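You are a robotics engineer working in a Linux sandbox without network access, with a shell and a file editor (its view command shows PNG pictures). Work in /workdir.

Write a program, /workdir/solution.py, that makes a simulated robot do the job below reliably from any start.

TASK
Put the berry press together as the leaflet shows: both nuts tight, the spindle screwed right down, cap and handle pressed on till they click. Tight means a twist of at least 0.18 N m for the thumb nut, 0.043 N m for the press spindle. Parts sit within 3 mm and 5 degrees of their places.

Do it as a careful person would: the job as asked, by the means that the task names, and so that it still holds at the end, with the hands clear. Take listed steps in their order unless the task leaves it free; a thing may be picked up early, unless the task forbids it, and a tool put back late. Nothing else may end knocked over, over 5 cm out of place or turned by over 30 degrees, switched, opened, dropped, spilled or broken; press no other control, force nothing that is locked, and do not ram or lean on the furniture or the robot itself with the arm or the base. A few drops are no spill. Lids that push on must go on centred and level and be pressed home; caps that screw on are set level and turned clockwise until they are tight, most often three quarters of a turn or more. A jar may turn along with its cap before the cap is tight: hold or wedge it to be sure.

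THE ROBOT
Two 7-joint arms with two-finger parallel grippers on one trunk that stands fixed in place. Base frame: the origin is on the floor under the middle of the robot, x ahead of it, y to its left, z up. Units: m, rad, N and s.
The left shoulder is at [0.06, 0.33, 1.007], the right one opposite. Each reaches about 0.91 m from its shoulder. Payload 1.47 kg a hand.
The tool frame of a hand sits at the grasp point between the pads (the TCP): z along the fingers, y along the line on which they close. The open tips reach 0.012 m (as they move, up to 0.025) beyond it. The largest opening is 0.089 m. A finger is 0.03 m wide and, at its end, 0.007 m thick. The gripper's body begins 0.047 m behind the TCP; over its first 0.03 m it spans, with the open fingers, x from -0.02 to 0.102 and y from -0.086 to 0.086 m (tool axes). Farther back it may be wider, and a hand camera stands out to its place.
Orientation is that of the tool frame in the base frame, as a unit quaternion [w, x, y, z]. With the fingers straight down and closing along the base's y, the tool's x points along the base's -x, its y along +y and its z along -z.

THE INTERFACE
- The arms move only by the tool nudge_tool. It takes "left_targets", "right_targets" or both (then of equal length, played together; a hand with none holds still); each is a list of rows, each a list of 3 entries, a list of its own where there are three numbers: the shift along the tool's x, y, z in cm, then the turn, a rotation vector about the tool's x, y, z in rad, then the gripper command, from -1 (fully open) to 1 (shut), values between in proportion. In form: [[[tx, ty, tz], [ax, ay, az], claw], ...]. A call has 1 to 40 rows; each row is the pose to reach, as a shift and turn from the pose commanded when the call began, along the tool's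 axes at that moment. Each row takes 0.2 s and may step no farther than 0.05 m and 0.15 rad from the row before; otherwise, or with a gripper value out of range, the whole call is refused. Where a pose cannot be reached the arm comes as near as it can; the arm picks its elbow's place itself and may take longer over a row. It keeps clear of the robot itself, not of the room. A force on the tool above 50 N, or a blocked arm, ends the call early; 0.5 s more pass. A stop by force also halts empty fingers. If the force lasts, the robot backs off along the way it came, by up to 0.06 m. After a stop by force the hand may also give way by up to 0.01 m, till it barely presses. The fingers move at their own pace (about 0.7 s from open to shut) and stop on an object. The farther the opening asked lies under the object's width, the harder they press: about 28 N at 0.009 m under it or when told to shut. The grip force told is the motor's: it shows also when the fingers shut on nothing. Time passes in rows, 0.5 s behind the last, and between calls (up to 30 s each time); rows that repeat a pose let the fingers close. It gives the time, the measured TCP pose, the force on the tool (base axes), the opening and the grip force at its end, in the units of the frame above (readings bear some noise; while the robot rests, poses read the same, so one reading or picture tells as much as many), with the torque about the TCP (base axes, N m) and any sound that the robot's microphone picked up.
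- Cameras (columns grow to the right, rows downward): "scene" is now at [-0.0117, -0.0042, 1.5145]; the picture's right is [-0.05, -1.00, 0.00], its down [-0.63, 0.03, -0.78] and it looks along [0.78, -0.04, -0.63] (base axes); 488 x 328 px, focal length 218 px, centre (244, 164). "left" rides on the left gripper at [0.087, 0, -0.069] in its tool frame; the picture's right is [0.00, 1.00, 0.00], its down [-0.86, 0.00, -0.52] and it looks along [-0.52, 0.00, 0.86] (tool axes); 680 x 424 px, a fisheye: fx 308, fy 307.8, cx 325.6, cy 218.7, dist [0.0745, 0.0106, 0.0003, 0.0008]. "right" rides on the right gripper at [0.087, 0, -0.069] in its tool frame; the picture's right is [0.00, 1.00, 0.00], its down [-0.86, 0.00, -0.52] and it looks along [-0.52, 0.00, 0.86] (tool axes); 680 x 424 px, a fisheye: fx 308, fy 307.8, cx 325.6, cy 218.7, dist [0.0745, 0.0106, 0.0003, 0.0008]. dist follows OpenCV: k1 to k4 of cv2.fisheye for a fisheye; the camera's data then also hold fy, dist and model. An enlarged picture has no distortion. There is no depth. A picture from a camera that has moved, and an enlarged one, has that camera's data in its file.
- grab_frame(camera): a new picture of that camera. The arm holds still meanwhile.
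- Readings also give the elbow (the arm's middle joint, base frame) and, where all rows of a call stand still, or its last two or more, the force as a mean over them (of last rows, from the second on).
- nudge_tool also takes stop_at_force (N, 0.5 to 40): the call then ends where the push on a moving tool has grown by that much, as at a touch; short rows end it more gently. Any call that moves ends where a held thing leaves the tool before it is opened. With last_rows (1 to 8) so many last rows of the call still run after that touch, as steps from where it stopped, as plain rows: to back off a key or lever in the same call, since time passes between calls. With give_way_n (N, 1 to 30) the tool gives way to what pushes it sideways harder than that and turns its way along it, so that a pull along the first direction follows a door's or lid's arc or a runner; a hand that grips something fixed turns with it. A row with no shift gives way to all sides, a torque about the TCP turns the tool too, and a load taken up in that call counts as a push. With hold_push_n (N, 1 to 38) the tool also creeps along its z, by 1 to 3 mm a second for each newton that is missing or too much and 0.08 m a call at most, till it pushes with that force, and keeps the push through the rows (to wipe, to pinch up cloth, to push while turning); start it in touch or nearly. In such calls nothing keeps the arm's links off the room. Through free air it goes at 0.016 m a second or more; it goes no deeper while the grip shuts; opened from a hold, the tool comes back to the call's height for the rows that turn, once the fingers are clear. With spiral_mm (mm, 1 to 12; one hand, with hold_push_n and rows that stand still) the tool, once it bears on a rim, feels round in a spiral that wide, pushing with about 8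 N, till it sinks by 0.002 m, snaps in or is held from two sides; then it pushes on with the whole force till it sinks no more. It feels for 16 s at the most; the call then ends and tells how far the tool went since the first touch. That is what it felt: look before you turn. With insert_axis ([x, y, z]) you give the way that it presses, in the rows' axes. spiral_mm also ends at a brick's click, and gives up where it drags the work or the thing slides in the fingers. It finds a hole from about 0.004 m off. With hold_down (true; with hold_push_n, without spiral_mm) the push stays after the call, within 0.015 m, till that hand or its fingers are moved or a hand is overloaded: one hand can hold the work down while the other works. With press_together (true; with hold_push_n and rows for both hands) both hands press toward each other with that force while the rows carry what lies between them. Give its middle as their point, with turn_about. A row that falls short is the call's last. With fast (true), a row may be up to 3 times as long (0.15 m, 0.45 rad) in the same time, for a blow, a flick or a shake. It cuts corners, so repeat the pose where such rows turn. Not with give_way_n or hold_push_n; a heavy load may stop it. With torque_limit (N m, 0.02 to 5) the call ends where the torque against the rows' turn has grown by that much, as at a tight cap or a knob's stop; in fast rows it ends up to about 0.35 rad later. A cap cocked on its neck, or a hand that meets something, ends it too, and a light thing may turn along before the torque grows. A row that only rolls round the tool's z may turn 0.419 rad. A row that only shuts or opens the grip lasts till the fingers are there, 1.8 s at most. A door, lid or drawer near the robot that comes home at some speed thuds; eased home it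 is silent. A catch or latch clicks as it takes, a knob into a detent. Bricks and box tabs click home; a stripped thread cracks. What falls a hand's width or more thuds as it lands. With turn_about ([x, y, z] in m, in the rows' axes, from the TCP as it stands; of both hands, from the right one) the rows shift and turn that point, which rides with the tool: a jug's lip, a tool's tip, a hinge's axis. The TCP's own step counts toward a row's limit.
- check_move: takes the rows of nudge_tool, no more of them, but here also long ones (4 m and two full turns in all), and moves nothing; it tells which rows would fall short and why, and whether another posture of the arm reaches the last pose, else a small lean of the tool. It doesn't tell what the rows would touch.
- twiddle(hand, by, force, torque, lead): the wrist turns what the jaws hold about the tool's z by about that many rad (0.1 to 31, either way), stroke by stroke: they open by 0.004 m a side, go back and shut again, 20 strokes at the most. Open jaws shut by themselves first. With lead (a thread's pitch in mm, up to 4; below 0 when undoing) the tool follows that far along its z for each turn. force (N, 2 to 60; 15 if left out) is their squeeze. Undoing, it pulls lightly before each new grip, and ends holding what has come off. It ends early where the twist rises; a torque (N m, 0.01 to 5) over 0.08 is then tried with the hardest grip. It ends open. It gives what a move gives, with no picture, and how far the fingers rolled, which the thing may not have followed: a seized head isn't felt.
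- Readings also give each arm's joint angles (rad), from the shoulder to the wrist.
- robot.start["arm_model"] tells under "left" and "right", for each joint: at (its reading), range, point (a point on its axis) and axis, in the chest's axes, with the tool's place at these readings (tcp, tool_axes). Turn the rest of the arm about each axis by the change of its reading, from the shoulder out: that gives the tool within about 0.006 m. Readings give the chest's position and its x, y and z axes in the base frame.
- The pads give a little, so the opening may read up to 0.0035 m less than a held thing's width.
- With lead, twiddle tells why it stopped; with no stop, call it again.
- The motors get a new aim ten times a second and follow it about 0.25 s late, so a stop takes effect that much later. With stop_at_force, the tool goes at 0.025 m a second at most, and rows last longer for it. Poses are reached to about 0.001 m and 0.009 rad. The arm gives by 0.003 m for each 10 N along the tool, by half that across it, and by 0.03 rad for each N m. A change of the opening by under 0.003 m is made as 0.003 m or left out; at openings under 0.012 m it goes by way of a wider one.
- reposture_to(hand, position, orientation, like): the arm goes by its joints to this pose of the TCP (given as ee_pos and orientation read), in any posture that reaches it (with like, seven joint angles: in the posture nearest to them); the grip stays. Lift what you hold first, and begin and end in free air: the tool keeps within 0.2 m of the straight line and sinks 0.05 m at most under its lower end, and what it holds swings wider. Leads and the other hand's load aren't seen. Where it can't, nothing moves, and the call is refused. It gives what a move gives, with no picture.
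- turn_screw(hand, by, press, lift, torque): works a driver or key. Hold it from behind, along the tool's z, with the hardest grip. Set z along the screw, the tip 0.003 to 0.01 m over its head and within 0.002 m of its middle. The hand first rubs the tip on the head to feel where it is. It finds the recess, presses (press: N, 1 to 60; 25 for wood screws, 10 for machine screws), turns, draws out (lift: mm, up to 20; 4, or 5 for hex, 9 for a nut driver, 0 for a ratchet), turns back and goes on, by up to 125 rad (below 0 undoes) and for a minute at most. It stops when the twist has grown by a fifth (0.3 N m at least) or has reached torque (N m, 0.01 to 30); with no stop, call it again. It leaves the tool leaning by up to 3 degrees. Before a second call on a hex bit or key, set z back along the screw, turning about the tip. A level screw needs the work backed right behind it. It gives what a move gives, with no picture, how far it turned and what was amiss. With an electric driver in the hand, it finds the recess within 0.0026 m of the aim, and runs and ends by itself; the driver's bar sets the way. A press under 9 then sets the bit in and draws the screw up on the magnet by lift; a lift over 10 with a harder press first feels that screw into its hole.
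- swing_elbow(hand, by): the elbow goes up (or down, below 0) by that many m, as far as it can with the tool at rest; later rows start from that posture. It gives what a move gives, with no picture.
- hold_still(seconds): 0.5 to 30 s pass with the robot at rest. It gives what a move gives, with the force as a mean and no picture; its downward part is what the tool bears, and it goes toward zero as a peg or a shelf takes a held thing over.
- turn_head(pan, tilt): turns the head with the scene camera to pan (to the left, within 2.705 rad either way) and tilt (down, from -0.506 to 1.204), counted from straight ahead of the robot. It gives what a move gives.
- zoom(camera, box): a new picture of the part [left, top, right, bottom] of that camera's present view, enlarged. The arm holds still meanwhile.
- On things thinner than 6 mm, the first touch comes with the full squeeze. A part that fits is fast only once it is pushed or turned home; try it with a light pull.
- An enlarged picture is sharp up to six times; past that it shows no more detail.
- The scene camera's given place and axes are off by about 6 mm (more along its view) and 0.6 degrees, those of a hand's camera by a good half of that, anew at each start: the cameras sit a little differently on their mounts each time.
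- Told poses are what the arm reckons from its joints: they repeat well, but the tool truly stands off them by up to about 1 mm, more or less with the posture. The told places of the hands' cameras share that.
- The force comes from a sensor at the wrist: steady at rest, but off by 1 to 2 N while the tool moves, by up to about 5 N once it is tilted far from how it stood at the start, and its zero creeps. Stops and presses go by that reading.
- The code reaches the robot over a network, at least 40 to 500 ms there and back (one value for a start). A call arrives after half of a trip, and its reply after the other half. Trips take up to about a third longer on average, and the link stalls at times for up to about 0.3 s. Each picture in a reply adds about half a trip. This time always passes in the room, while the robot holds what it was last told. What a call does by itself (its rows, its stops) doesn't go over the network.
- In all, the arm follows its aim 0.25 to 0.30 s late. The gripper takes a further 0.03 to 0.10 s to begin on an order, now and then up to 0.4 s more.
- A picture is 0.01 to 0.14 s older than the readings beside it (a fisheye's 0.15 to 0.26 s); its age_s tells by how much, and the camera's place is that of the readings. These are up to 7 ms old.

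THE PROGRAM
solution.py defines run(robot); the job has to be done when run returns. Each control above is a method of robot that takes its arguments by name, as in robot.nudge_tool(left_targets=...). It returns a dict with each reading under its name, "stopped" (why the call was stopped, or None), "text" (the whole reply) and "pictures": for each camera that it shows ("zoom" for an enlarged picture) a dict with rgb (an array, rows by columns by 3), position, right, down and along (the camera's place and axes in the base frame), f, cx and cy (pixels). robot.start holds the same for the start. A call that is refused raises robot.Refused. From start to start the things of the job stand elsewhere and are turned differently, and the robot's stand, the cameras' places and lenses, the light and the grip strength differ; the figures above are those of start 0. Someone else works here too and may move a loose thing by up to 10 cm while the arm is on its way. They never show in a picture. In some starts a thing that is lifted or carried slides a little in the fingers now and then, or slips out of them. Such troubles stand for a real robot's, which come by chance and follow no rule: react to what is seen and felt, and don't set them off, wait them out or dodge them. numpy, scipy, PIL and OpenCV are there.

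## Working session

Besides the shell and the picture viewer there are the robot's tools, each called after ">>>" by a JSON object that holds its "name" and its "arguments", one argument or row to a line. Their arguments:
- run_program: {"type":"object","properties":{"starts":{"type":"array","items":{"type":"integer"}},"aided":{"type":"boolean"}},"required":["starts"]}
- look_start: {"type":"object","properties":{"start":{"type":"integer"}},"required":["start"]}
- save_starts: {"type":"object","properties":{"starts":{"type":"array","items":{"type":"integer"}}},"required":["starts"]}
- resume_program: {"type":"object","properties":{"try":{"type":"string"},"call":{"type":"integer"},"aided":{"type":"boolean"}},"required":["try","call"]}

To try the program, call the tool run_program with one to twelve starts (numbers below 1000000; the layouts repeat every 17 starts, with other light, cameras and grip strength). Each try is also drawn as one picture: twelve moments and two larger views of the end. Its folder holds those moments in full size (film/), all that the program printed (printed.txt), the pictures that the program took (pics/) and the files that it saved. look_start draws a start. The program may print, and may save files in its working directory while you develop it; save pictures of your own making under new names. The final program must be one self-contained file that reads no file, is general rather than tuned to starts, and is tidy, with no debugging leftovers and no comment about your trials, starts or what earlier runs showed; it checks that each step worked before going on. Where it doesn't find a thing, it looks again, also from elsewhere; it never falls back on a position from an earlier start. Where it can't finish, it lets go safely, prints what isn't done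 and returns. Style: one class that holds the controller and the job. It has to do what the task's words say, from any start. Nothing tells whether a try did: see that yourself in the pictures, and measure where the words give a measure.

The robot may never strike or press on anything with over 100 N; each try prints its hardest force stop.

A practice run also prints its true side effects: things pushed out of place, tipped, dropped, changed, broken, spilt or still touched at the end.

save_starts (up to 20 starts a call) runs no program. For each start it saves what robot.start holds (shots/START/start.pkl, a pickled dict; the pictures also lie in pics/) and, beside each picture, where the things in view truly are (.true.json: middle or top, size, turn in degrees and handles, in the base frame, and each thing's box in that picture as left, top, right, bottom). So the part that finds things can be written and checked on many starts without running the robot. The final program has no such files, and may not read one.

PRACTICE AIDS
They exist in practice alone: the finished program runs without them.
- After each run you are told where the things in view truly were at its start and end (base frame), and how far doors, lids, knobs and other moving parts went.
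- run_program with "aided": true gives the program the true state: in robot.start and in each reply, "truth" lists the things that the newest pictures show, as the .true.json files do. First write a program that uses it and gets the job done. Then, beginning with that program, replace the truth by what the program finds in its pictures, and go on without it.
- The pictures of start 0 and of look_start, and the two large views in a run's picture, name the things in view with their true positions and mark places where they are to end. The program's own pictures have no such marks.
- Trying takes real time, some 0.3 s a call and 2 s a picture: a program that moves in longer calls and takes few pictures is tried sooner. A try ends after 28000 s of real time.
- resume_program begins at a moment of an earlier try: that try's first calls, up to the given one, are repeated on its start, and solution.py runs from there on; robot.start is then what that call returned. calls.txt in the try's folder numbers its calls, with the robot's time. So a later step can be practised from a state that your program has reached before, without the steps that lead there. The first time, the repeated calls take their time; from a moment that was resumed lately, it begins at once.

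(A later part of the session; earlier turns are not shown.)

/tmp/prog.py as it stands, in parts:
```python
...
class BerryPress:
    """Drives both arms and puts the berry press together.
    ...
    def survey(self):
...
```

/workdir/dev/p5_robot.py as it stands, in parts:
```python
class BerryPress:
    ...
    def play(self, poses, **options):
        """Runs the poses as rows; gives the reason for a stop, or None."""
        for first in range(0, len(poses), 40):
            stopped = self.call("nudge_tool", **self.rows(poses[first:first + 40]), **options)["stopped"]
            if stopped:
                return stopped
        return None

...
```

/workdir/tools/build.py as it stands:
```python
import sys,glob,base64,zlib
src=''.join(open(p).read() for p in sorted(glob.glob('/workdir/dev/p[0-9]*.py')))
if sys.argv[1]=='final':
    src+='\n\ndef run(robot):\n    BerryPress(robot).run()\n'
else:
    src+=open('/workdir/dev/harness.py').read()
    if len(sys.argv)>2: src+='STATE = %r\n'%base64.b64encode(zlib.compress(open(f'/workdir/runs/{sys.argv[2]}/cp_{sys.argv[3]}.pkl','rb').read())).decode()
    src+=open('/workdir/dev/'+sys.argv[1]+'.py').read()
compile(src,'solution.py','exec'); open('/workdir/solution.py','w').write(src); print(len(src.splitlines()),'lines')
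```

```bash
cd /workdir; grep -v "picture\|^>\|check every\|^left_\|^right_\|^chest\|^head\|joints allow\|TEXT" runs/017_start0/log.txt | cut -c1-210 | sed 's/ q [-0-9. ]*//; s/nudge_tool //' | head -150
```

```text
  #242 t=590 left n=14  pos [534.8, -166.0, 826.4] F [0.4, 0.9, -0.2] M [-0.14, 0.06, 0.01] op 48.8
    fit cap [535.1 -166.2 740.5 yaw -45.0 tilt 0.0] 0.82
    fit cap [535.0 -166.1 740.3 yaw -45.0 tilt 0.0] 0.82
< locate cpu 0.1  cap [535.0 -166.1 740.3 yaw -45.0 tilt 0.0] d [0.80 0.12 -0.28 | -0.04 -0.01 -0.00]
  #244 t=592 left n=3  pos [535.3, -166.7, 795.3] F [0.2, 0.6, 0.1] M [-0.11, 0.04, -0.01] op 48.8
  #245 t=595 left n=6 {'stop_at_force': 5} pos [535.0, -165.8, 765.7] F [0.4, 0.6, -0.1] M [-0.08, 0.08, 0.0] op 48.8
  #246 t=597 left n=2  pos [534.9, -165.8, 765.8] F [0.4, 0.5, 0.1] M [-0.07, 0.07, -0.01] op 38.9
< take cpu 3.9  held [0.31 -0.00 25.46 | -180.00 -0.00 -0.00]
  #247 t=598 left n=4  pos [535.0, -166.1, 806.0] F [0.0, 0.8, -1.1] M [-0.13, 0.02, 0.0] op 38.9
< fetch cpu 3.9  held [0.31 -0.00 25.46 | -180.00 -0.00 -0.00]
    load [-0.27 -0.07 -0.47 | -0.02 0.22 0.00] 0.81
< check_load cpu 0.0 0.8071253180913861 
  #249 t=605 left n=14  pos [538.3, 32.0, 951.2] F [0.2, 0.7, -1.2] M [-0.11, 0.04, 0.0] op 38.9
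    load [-0.27 -0.05 -0.47 | -0.02 0.25 0.00] 0.76
< check_load cpu 0.0 0.756741863370676 
    fit ram [541.0 31.0 812.4 yaw -29.5 tilt 0.0] 0.77
    fit ram [540.8 31.1 812.1 yaw -29.5 tilt 0.0] 0.78
< locate cpu 0.1  ram [540.8 31.1 812.1 yaw -29.5 tilt 0.0] d [0.94 -0.14 -0.58 | 0.24 -0.03 -0.08]
  #252 t=608 left n=2  pos [541.6, 31.3, 941.0] F [0.2, 0.5, -0.7] M [-0.09, 0.04, 0.01] op 38.9
  #253 t=610 left n=12 {'stop_at_force': 4} pos [541.3, 31.3, 932.2] F [-0.2, 0.6, 0.2] M [-0.09, 0.01, 0.0] op 38.9STOP row 8 (left hand): asked
OFF cap [0.54 0.34 1.59 | -0.14 0.05 0.33]
< lower_into cpu 2.2 0.0015891999995264472 ram [540.8 31.1 812.1 yaw -29.5 tilt 0.0] d [0.94 -0.14 -0.58 | 0.24 -0.03 -0.08]
  #254 t=612 left n=2  pos [541.3, 31.3, 932.2] F [0.1, 0.6, -0.4] M [-0.11, 0.03, 0.0] op 50.2
  #255 t=614 left n=4  pos [541.2, 31.4, 982.7] F [0.6, 0.8, -0.3] M [-0.12, 0.09, 0.01] op 50.2
< let_go cpu 0.0  
CHECKPOINT 255 cap t=614 cpu 6
  #256 t=616 left n=2  pos [541.2, 31.3, 982.3] F [0.4, 0.7, -0.4] M [-0.12, 0.07, 0.01] op 0.0
  #257 t=618 left n=5  pos [541.4, 31.3, 947.4] F [0.4, 1.0, 0.1] M [-0.17, 0.07, 0.0] op 0.0
  #258 t=620 left n=7 {'stop_at_force': 3} pos [541.8, 31.1, 944.0] F [0.0, 0.6, 0.2] M [-0.11, 0.01, 0.01] op 0.0STOP row 5 (left hand): asked
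  #259 t=622 left n=5 {'hold_push_n': 10} pos [542.3, 30.3, 943.7] F [-1.9, 2.6, 10.0] M [-0.04, 0.16, -0.01] op 0.0
  #260 t=624 left n=5 {'hold_push_n': 20} pos [542.8, 29.9, 943.5] F [-5.1, 3.5, 19.6] M [0.06, 0.3, 0.01] op 0.0
  #261 t=626 left n=5 {'hold_push_n': 30} pos [543.4, 30.1, 942.4] F [-7.5, 5.5, 29.0] M [0.2, 0.43, 0.01] op 0.0
     extra {'heard': 'snap'}
heard: snap
  #262 t=628 left n=5 {'hold_push_n': 38} pos [543.9, 29.7, 942.4] F [-11.8, 8.8, 39.6] M [0.32, 0.63, 0.02] op 0.0
  #263 t=630 left n=4  pos [543.4, 30.0, 942.5] F [1.3, 0.7, 19.5] M [0.01, 0.15, 0.0] op 0.0
  #264 t=631 left n=10 {'stop_at_force': 3} pos [543.3, 30.1, 942.7] F [-0.3, 0.7, 0.4] M [-0.07, 0.02, 0.0] op 0.0STOP row 3 (left hand): asked
  #265 t=632 left n=2  pos [541.9, 30.8, 973.5] F [-0.1, 0.3, -0.4] M [-0.05, -0.01, 0.0] op 0.0
CHECKPOINT 265 pressed t=632 cpu 6
< take cpu 0.0  
  #266 t=640 left n=14  pos [420.6, 462.9, 1097.0] F [0.4, 0.8, -0.6] M [-0.12, 0.07, -0.01] op 0.0
  #268 t=645 right n=13  pos [772.0, -209.7, 828.6] F [0.2, 0.3, 0.6] M [-0.07, 0.06, -0.02] op 48.8
    fit yoke [785.8 -211.5 740.3 yaw -2.5 tilt 0.4] 0.80
    fit yoke [785.8 -211.5 740.4 yaw -2.5 tilt 0.3] 0.82
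< locate cpu 0.1  yoke [785.8 -211.5 740.4 yaw -2.5 tilt 0.3] d [0.22 -0.42 2.06 | 0.01 -0.18 -0.22]
  #270 t=647 right n=3  pos [777.7, -211.2, 800.3] F [0.4, 0.0, 0.6] M [-0.03, 0.08, -0.02] op 48.8
  #271 t=649 right n=6 {'stop_at_force': 5} pos [783.1, -211.2, 771.7] F [0.2, 0.2, 0.7] M [-0.05, 0.06, -0.02] op 48.8
  #272 t=651 right n=2  pos [783.1, -211.3, 771.9] F [-0.3, 0.0, 0.9] M [-0.04, 0.12, -0.03] op 39.9
< take cpu 3.5  held [-2.54 -0.00 31.47 | -179.32 0.00 -15.69]
  #273 t=652 right n=4  pos [782.6, -211.7, 800.8] F [0.1, 0.1, -4.9] M [-0.03, 0.05, -0.01] op 39.9
  #274 t=656 right n=11  pos [721.3, -449.8, 782.8] F [-0.1, 0.6, -5.0] M [-0.12, -0.01, -0.03] op 39.9
  #275 t=659 right n=11 {'stop_at_force': 3} pos [722.4, -450.0, 771.9] F [-0.2, 0.2, -4.0] M [-0.06, 0.04, -0.01] op 39.9STOP row 9 (right hand): asked
  #276 t=661 right n=2  pos [722.6, -450.0, 772.0] F [0.1, 0.2, 0.4] M [-0.06, 0.04, -0.02] op 50.8
  #277 t=663 right n=4  pos [713.7, -450.2, 820.9] F [0.2, 0.3, 0.2] M [-0.07, 0.04, -0.02] op 50.8
< let_go cpu 0.0  yoke [725.4 -450.0 740.5 yaw 0.2 tilt 0.1] d 
< stage cpu 4.7  yoke [725.4 -450.0 740.5 yaw 0.2 tilt 0.1] d [-60.16 -238.90 2.09 | 0.12 -0.56 2.52]
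  #279 t=665 right n=3  pos [724.9, -449.4, 827.4] F [0.0, 0.3, 0.3] M [-0.06, -0.01, -0.02] op 50.8
    fit yoke [725.3 -449.6 740.8 yaw -179.9 tilt 0.3] 0.79
    fit yoke [725.3 -449.7 741.0 yaw -179.9 tilt 0.5] 0.77
< locate cpu 0.1  yoke [725.3 -449.7 741.0 yaw -179.9 tilt 0.5] d [-0.10 0.34 0.52 | -0.06 -0.36 -0.17]
  #281 t=667 right n=3  pos [725.4, -449.4, 796.5] F [0.2, 0.2, 0.4] M [-0.05, 0.04, -0.02] op 50.8
  #282 t=669 right n=6 {'stop_at_force': 5} pos [725.4, -449.9, 768.4] F [-0.1, 0.4, 0.4] M [-0.06, -0.01, -0.01] op 50.8
  #283 t=671 right n=2  pos [725.2, -449.8, 768.5] F [0.2, -0.2, 0.5] M [0.02, 0.02, -0.01] op 39.9
< take cpu 0.2  held [0.07 -0.00 27.50 | -0.00 -180.00 -0.00]
  #284 t=673 right n=4  pos [725.6, -450.0, 808.1] F [0.3, 0.2, -4.6] M [-0.05, 0.04, -0.01] op 39.9
< fetch cpu 5.0  held [0.07 -0.00 27.50 | -0.00 -180.00 -0.00]
    load [-0.04 -0.16 0.02 | 0.10 0.27 -0.20] 0.69
< check_load cpu 0.0 0.6879259722089635 
  #286 t=683 right n=21  pos [541.3, 32.8, 1002.1] F [0.1, 0.3, -5.2] M [-0.07, 0.02, -0.01] op 39.9
    load [-0.01 -0.15 0.01 | 0.10 0.28 -0.18] 0.72
< check_load cpu 0.0 0.7222425342657836 
    fit pan [540.9 30.6 739.6 yaw -90.2 tilt 0.1] 0.82
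    fit pan [540.9 30.6 739.5 yaw -90.1 tilt 0.1] 0.82
< locate cpu 0.1  pan [540.9 30.6 739.5 yaw -90.1 tilt 0.1] d [0.93 -1.66 -0.68 | -0.00 -0.00 -0.70]
  #289 t=686 right n=2  pos [541.3, 30.8, 992.6] F [0.0, 0.0, -5.0] M [-0.01, 0.01, -0.01] op 39.9
  #290 t=691 right n=25 {'stop_at_force': 4} pos [541.4, 31.1, 958.5] F [-0.2, 0.1, -4.4] M [0.0, 0.0, 0.0] op 39.9STOP row 20 (right hand): asked
OFF yoke [-0.56 0.27 2.06 | -0.11 0.37 0.31]
< lower_into cpu 4.8 0.0020534674739175474 pan [540.9 30.6 739.5 yaw -90.1 tilt 0.1] d [0.93 -1.66 -0.68 | -0.00 -0.00 -0.70]
  #291 t=693 right n=2  pos [541.6, 31.2, 958.6] F [-0.1, 0.1, 0.4] M [-0.03, -0.01, -0.01] op 50.8
  #292 t=695 right n=4  pos [541.0, 31.3, 1008.9] F [0.1, 0.1, 0.5] M [-0.04, 0.03, -0.02] op 50.8
< let_go cpu 0.0  
CHECKPOINT 292 yoke t=695 cpu 16
  #294 t=703 right n=20  pos [616.0, -250.5, 828.0] F [0.1, 0.1, 0.6] M [-0.02, 0.02, -0.02] op 37.0
    fit nut 1 [617.4 -250.0 739.8 yaw 9.5 tilt 0.0] 0.70
    fit nut 1 [617.4 -250.0 739.9 yaw 9.5 tilt 0.0] 0.71
< locate cpu 0.0  nut 1 [617.4 -250.0 739.9 yaw 9.5 tilt 0.0] d [0.14 -1.01 0.12 | 0.00 0.06 1.21]
  #296 t=705 right n=3  pos [617.2, -249.5, 798.6] F [0.1, 0.3, 0.8] M [-0.05, 0.01, 0.0] op 37.0
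  #297 t=707 right n=7 {'stop_at_force': 5} pos [617.3, -250.3, 768.7] F [0.0, 0.4, 0.9] M [-0.07, 0.01, -0.01] op 37.0
  #298 t=709 right n=2  pos [617.2, -250.3, 768.8] F [0.3, 0.2, 0.8] M [-0.06, 0.04, -0.01] op 30.0
< take cpu 2.6  held [0.22 -0.00 28.92 | -180.00 -0.00 -0.00]
  #299 t=711 right n=4  pos [617.3, -250.4, 808.4] F [-0.1, 0.2, 0.5] M [-0.05, -0.01, -0.01] op 30.0
< fetch cpu 2.6  held [0.22 -0.00 28.92 | -180.00 -0.00 -0.00]
    load [-0.20 0.15 0.26 | -0.03 0.25 -0.02] 0.53
< check_load cpu 0.0 0.529797048191886 
  #301 t=718 right n=14  pos [541.1, -69.5, 1002.4] F [0.1, 0.2, 0.3] M [-0.04, 0.03, -0.01] op 30.0
    load [-0.19 0.15 0.28 | -0.04 0.31 -0.03] 0.51
< check_load cpu 0.0 0.5074431444817339 
    fit pan [541.6 30.7 739.6 yaw -90.0 tilt 0.3] 0.81
    fit pan [541.7 30.7 739.5 yaw -90.0 tilt 0.3] 0.80
< locate cpu 0.1  pan [541.7 30.7 739.5 yaw -90.0 tilt 0.3] d [0.78 0.10 -0.08 | -0.13 -0.34 0.12]
  #304 t=720 right n=2  pos [540.4, -69.7, 994.3] F [0.1, 0.2, 0.5] M [-0.05, 0.01, -0.01] op 30.0
  #305 t=722 right n=15 {'stop_at_force': 4} pos [540.6, -69.8, 986.0] F [0.0, 0.1, 1.2] M [0.06, 0.05, 0.02] op 30.0STOP row 6 (right hand): asked
OFF nut 1 [0.13 -0.66 8.41 | -0.09 0.03 0.19]
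< lower_into cpu 2.4 0.008409566889477027 pan [541.7 30.7 739.5 yaw -90.0 tilt 0.3] d [0.78 0.10 -0.08 | -0.13 -0.34 0.12]
CHECKPOINT 305 nut 1 t=722 cpu 21
  #306 t=787 twiddle right n=0 {'by': 25, 'lead': 1.25, 'force': 15, 'torque': 0.25} pos [541.0, -69.5, 982.8] F [-0.2, 0.3, 0.3] M [-0.06, -0.03, -0.01] op 44.9
     extra {'fingers rolled': 18.5, 'strokes': 7}
  #307 t=849 twiddle right n=0 {'by': 25, 'lead': 1.25, 'force': 15, 'torque': 0.25} pos [541.2, -69.1, 981.1] F [-0.2, 0.3, 0.5] M [-0.06, -0.01, -0.03] op 44.9
     extra {'fingers rolled': 15.708, 'strokes': 6}
  #308 t=883 twiddle right n=0 {'by': 25, 'lead': 1.25, 'force': 15, 'torque': 0.25} pos [540.5, -69.3, 980.3] F [-0.2, 0.3, 0.4] M [-0.05, -0.03, -0.04] op 45.2STOP the twist at
     extra {'fingers rolled': 3.578, 'strokes': 4}
  #309 t=885 right n=2  pos [540.5, -69.4, 980.3] F [-0.1, 0.4, 0.2] M [-0.06, -0.01, -0.04] op 56.1
  #310 t=887 right n=4  pos [540.4, -69.3, 1030.6] F [-0.2, 0.2, 0.5] M [-0.04, -0.02, -0.03] op 56.4
< let_go cpu 0.0  
CHECKPOINT 310 screwed t=887 cpu 21
< take cpu 0.0  
  #312 t=893 right n=13  pos [788.1, -294.0, 827.0] F [0.1, 0.4, 0.6] M [-0.09, 0.03, -0.04] op 37.3
    fit nut 2 [799.5 -288.1 739.7 yaw 28.9 tilt 0.1] 0.77
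    fit nut 2 [799.6 -288.1 740.0 yaw 28.8 tilt 0.1] 0.77
< locate cpu 0.0  nut 2 [799.6 -288.1 740.0 yaw 28.8 tilt 0.1] d [0.90 0.37 0.58 | -0.06 0.11 -0.71]
  #314 t=896 right n=3  pos [792.0, -291.7, 797.2] F [-0.1, 0.4, 0.6] M [-0.09, 0.01, -0.04] op 37.3
  #315 t=898 right n=6 {'stop_at_force': 5} pos [797.2, -289.6, 769.0] F [-0.1, 0.2, 0.4] M [-0.05, 0.0, -0.05] op 37.3
  #316 t=900 right n=2  pos [797.0, -289.7, 769.0] F [-0.2, 0.1, 0.5] M [-0.05, -0.01, -0.04] op 30.0
< take cpu 2.2  held [-1.99 -0.00 29.09 | -179.32 0.00 -15.69]
  #317 t=901 right n=4  pos [796.9, -289.3, 798.7] F [-0.2, 0.4, 0.4] M [-0.09, -0.01, -0.05] op 30.0
  #318 t=906 right n=13  pos [472.3, -201.0, 780.4] F [-0.4, 0.2, 0.5] M [-0.04, -0.03, -0.04] op 30.0
  #319 t=908 right n=11 {'stop_at_force': 3} pos [472.5, -199.5, 768.6] F [-0.4, 0.4, 0.7] M [-0.06, -0.03, -0.04] op 30.0STOP row 8 (right hand): asked
  #320 t=910 right n=2  pos [472.3, -200.7, 768.7] F [-0.2, 0.5, 0.5] M [-0.08, 0.01, -0.04] op 40.9
  #321 t=912 right n=4  pos [462.8, -200.0, 817.6] F [-0.3, 0.5, 0.5] M [-0.09, -0.02, -0.05] op 40.9
< let_go cpu 0.0  nut 2 [475.6 -199.4 739.6 yaw 0.0 tilt 0.2] d 
< stage cpu 3.3  nut 2 [475.6 -199.4 739.6 yaw 0.0 tilt 0.2] d [-323.09 89.00 0.18 | 0.14 -0.06 -29.51]
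  #322 t=915 right n=10  pos [420.2, -461.4, 1097.7] F [-0.2, 0.5, 0.6] M [-0.07, -0.01, -0.03] op 40.9
  #324 t=925 left n=22  pos [475.6, -199.5, 827.3] F [0.0, 0.1, -0.5] M [-0.03, 0.02, 0.0] op 37.0
    fit nut 2 [475.5 -198.7 739.7 yaw -59.5 tilt 0.2] 0.71
    fit nut 2 [475.5 -198.8 739.7 yaw -59.4 tilt 0.2] 0.71
< locate cpu 0.1  nut 2 [475.5 -198.8 739.7 yaw -59.4 tilt 0.2] d [-0.16 0.68 0.11 | 0.05 0.04 0.56]
  #326 t=927 left n=3  pos [475.2, -198.4, 798.7] F [0.0, 0.2, -0.3] M [-0.04, 0.01, 0.01] op 37.0
  #327 t=929 left n=7 {'stop_at_force': 5} pos [475.8, -199.2, 768.0] F [0.1, 0.6, -0.5] M [-0.11, 0.02, 0.0] op 37.0
  #328 t=931 left n=2  pos [475.8, -199.2, 768.4] F [0.0, 0.6, -0.2] M [-0.1, 0.01, 0.0] op 30.0
< take cpu 4.1  held [-0.52 -0.00 28.68 | -180.00 -0.00 -0.00]
  #329 t=933 left n=4  pos [475.7, -198.9, 808.2] F [0.3, 0.5, -0.7] M [-0.08, 0.05, 0.0] op 30.0
< fetch cpu 7.5  held [-0.52 -0.00 28.68 | -180.00 -0.00 -0.00]
    load [0.16 -0.07 0.32 | 0.01 0.73 -0.01] 0.56
< check_load cpu 0.0 0.5626907486233048 
  #331 t=942 left n=18  pos [540.1, 132.1, 1001.1] F [0.0, 0.4, -0.5] M [-0.06, 0.0, 0.0] op 30.0
    load [0.13 -0.09 0.32 | -0.03 0.84 0.00] 0.57
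< check_load cpu 0.0 0.5658587072712398 
    fit pan [540.4 31.7 739.6 yaw -89.2 tilt 0.4] 0.90
    fit pan [540.4 31.7 739.5 yaw -89.2 tilt 0.4] 0.89
< locate cpu 0.1  pan [540.4 31.7 739.5 yaw -89.2 tilt 0.4] d [-1.30 1.04 0.08 | 0.04 -0.05 0.80]
```

View /workdir/runs/017_start0/film.png

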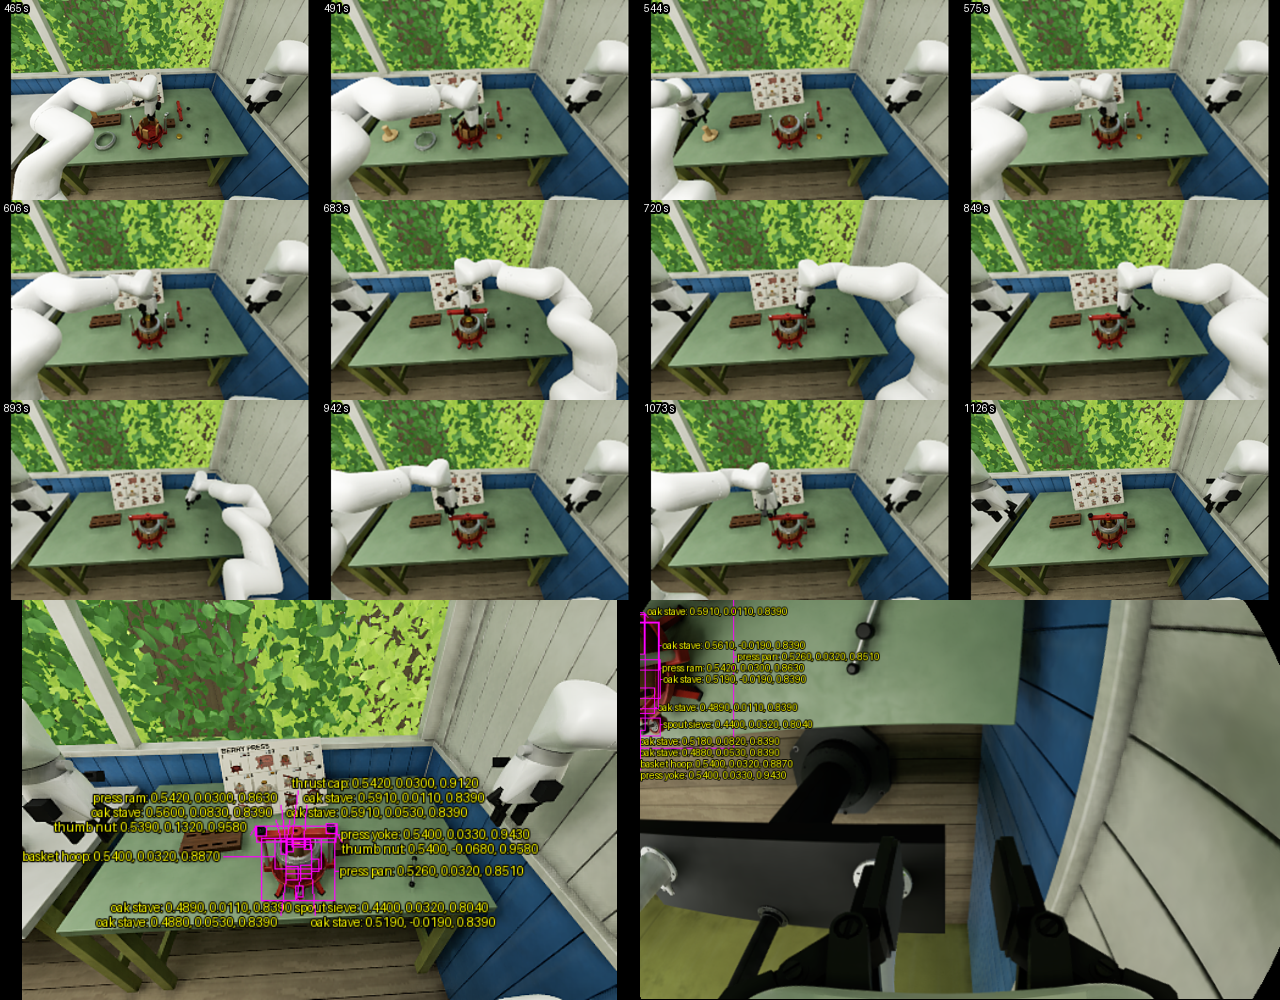

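```bash
cd /workdir; grep "twiddle\|extra\|OFF nut" runs/017_start0/log.txt | tail -16 | cut -c1-520 | sed 's/ q [-0-9. ]*//'; ls -ld --time-style=full-iso runs/011_*/pics runs/011_*/calls.txt runs/010*/calls.txt runs/011_*/solution.py| awk '{print $7,$9}'; python3 tools/lv.py runs/017_start0 3 0.62 $(grep picture runs/017_start0/log.txt | awk '{print $3}' | sed -n '4p;8p;9p;12p;13p;18p')
```

```text
     extra {'heard': 'snap'}
OFF nut 1 [0.13 -0.66 8.41 | -0.09 0.03 0.19]
  #306 t=787 twiddle right n=0 {'by': 25, 'lead': 1.25, 'force': 15, 'torque': 0.25} pos [541.0, -69.5, 982.8] F [-0.2, 0.3, 0.3] M [-0.06, -0.03, -0.01] op 44.9
     extra {'fingers rolled': 18.5, 'strokes': 7}
  #307 t=849 twiddle right n=0 {'by': 25, 'lead': 1.25, 'force': 15, 'torque': 0.25} pos [541.2, -69.1, 981.1] F [-0.2, 0.3, 0.5] M [-0.06, -0.01, -0.03] op 44.9
     extra {'fingers rolled': 15.708, 'strokes': 6}
  #308 t=883 twiddle right n=0 {'by': 25, 'lead': 1.25, 'force': 15, 'torque': 0.25} pos [540.5, -69.3, 980.3] F [-0.2, 0.3, 0.4] M [-0.05, -0.03, -0.04] op 45.2STOP the twist at the wrist rose to the torque asked for
     extra {'fingers rolled': 3.578, 'strokes': 4}
OFF nut 2 [1.01 -0.07 12.11 | -0.16 -0.14 -0.20]
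  #336 t=1010 twiddle left n=0 {'by': 25, 'lead': 1.25, 'force': 15, 'torque': 0.25} pos [539.4, 132.2, 985.7] F [0.4, 0.4, -0.4] M [-0.07, 0.06, -0.01] op 44.9
     extra {'fingers rolled': 18.326, 'strokes': 7}
  #337 t=1073 twiddle left n=0 {'by': 25, 'lead': 1.25, 'force': 15, 'torque': 0.25} pos [539.4, 132.1, 983.7] F [0.4, 0.4, -0.3] M [-0.08, 0.07, 0.01] op 44.9
     extra {'fingers rolled': 15.708, 'strokes': 6}
  #338 t=1119 twiddle left n=0 {'by': 25, 'lead': 1.25, 'force': 15, 'torque': 0.25} pos [539.7, 132.3, 982.5] F [0.2, 0.5, -0.4] M [-0.09, 0.05, 0.01] op 45.2STOP the twist at the wrist rose to the torque asked for
     extra {'fingers rolled': 6.72, 'strokes': 5}
00:00:00.000000000 runs/010_start1/calls.txt
00:00:00.000000000 runs/010_start4/calls.txt
00:00:00.000000000 runs/011_start22/calls.txt
20:23:14.851848755 runs/011_start22/pics
20:22:50.900157771 runs/011_start22/solution.py
00:00:00.000000000 runs/011_start24/calls.txt
20:23:17.085407300 runs/011_start24/pics
20:22:50.808511346 runs/011_start24/solution.py
00:00:00.000000000 runs/011_start25/calls.txt
20:23:14.721150379 runs/011_start25/pics
20:22:49.806698709 runs/011_start25/solution.py
00:00:00.000000000 runs/011_start26/calls.txt
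20:22:55.260140420 runs/011_start26/pics
20:22:28.840148513 runs/011_start26/solution.py
00:00:00.000000000 runs/011_start28/calls.txt
20:23:13.345519895 runs/011_start28/pics
20:22:47.298729975 runs/011_start28/solution.py
00:00:00.000000000 runs/011_start31/calls.txt
20:22:57.747499839 runs/011_start31/pics
20:22:28.548342244 runs/011_start31/solution.py
00:00:00.000000000 runs/011_start33/calls.txt
20:22:58.321450279 runs/011_start33/pics
20:22:29.493173390 runs/011_start33/solution.py
00:00:00.000000000 runs/011_start34/calls.txt
20:22:59.801231108 runs/011_start34/pics
20:22:30.026890072 runs/011_start34/solution.py
```

View /workdir/v/a.png

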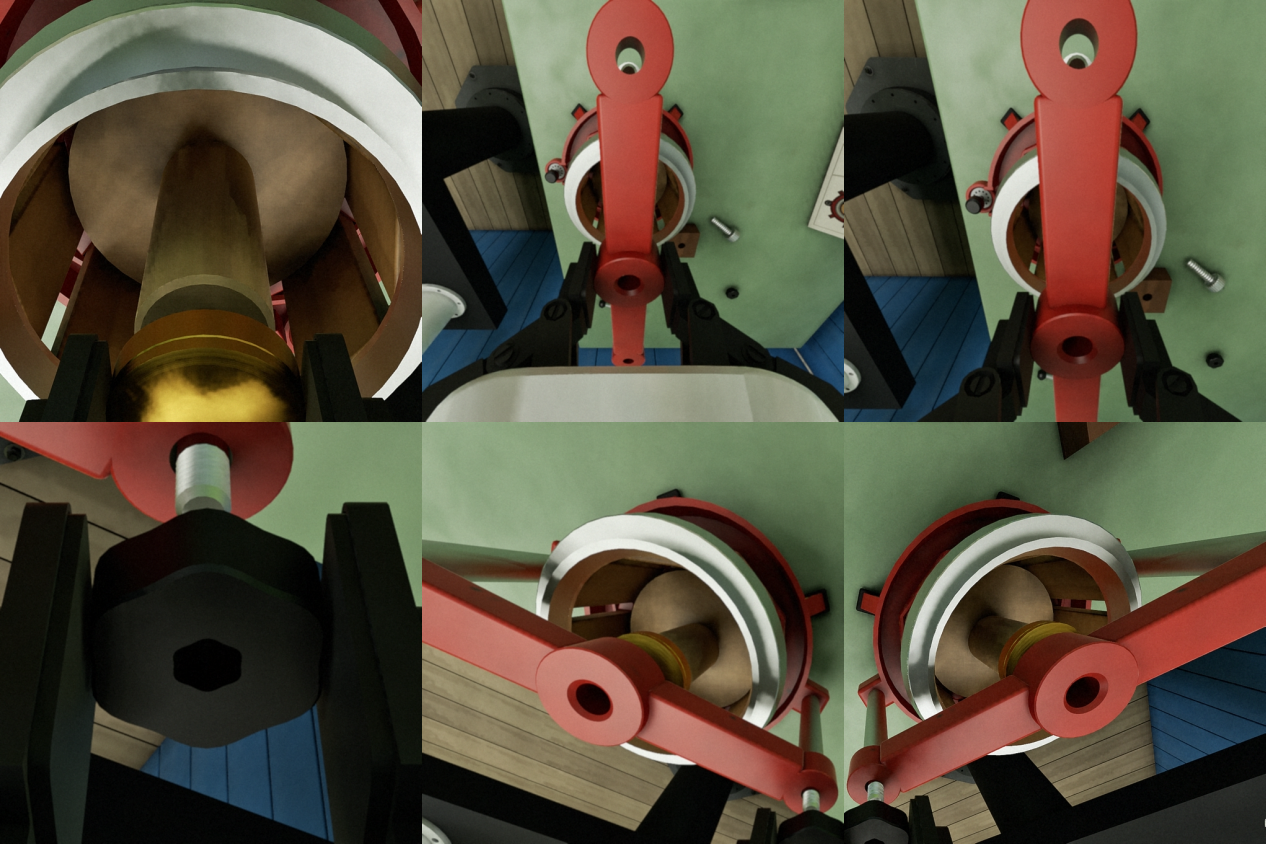

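```bash
cd /workdir; cat > dev/e7.py <<'EOF'
def run(robot):
    b = BerryPress(robot); views = b.survey()
    pickle.dump(dict(things=b.things, top=b.top, table=b.table), open('world.pkl', 'wb')); print(len(b.things), 'things')
EOF
python3 tools/build.py e7
```

```text
1390 lines
```

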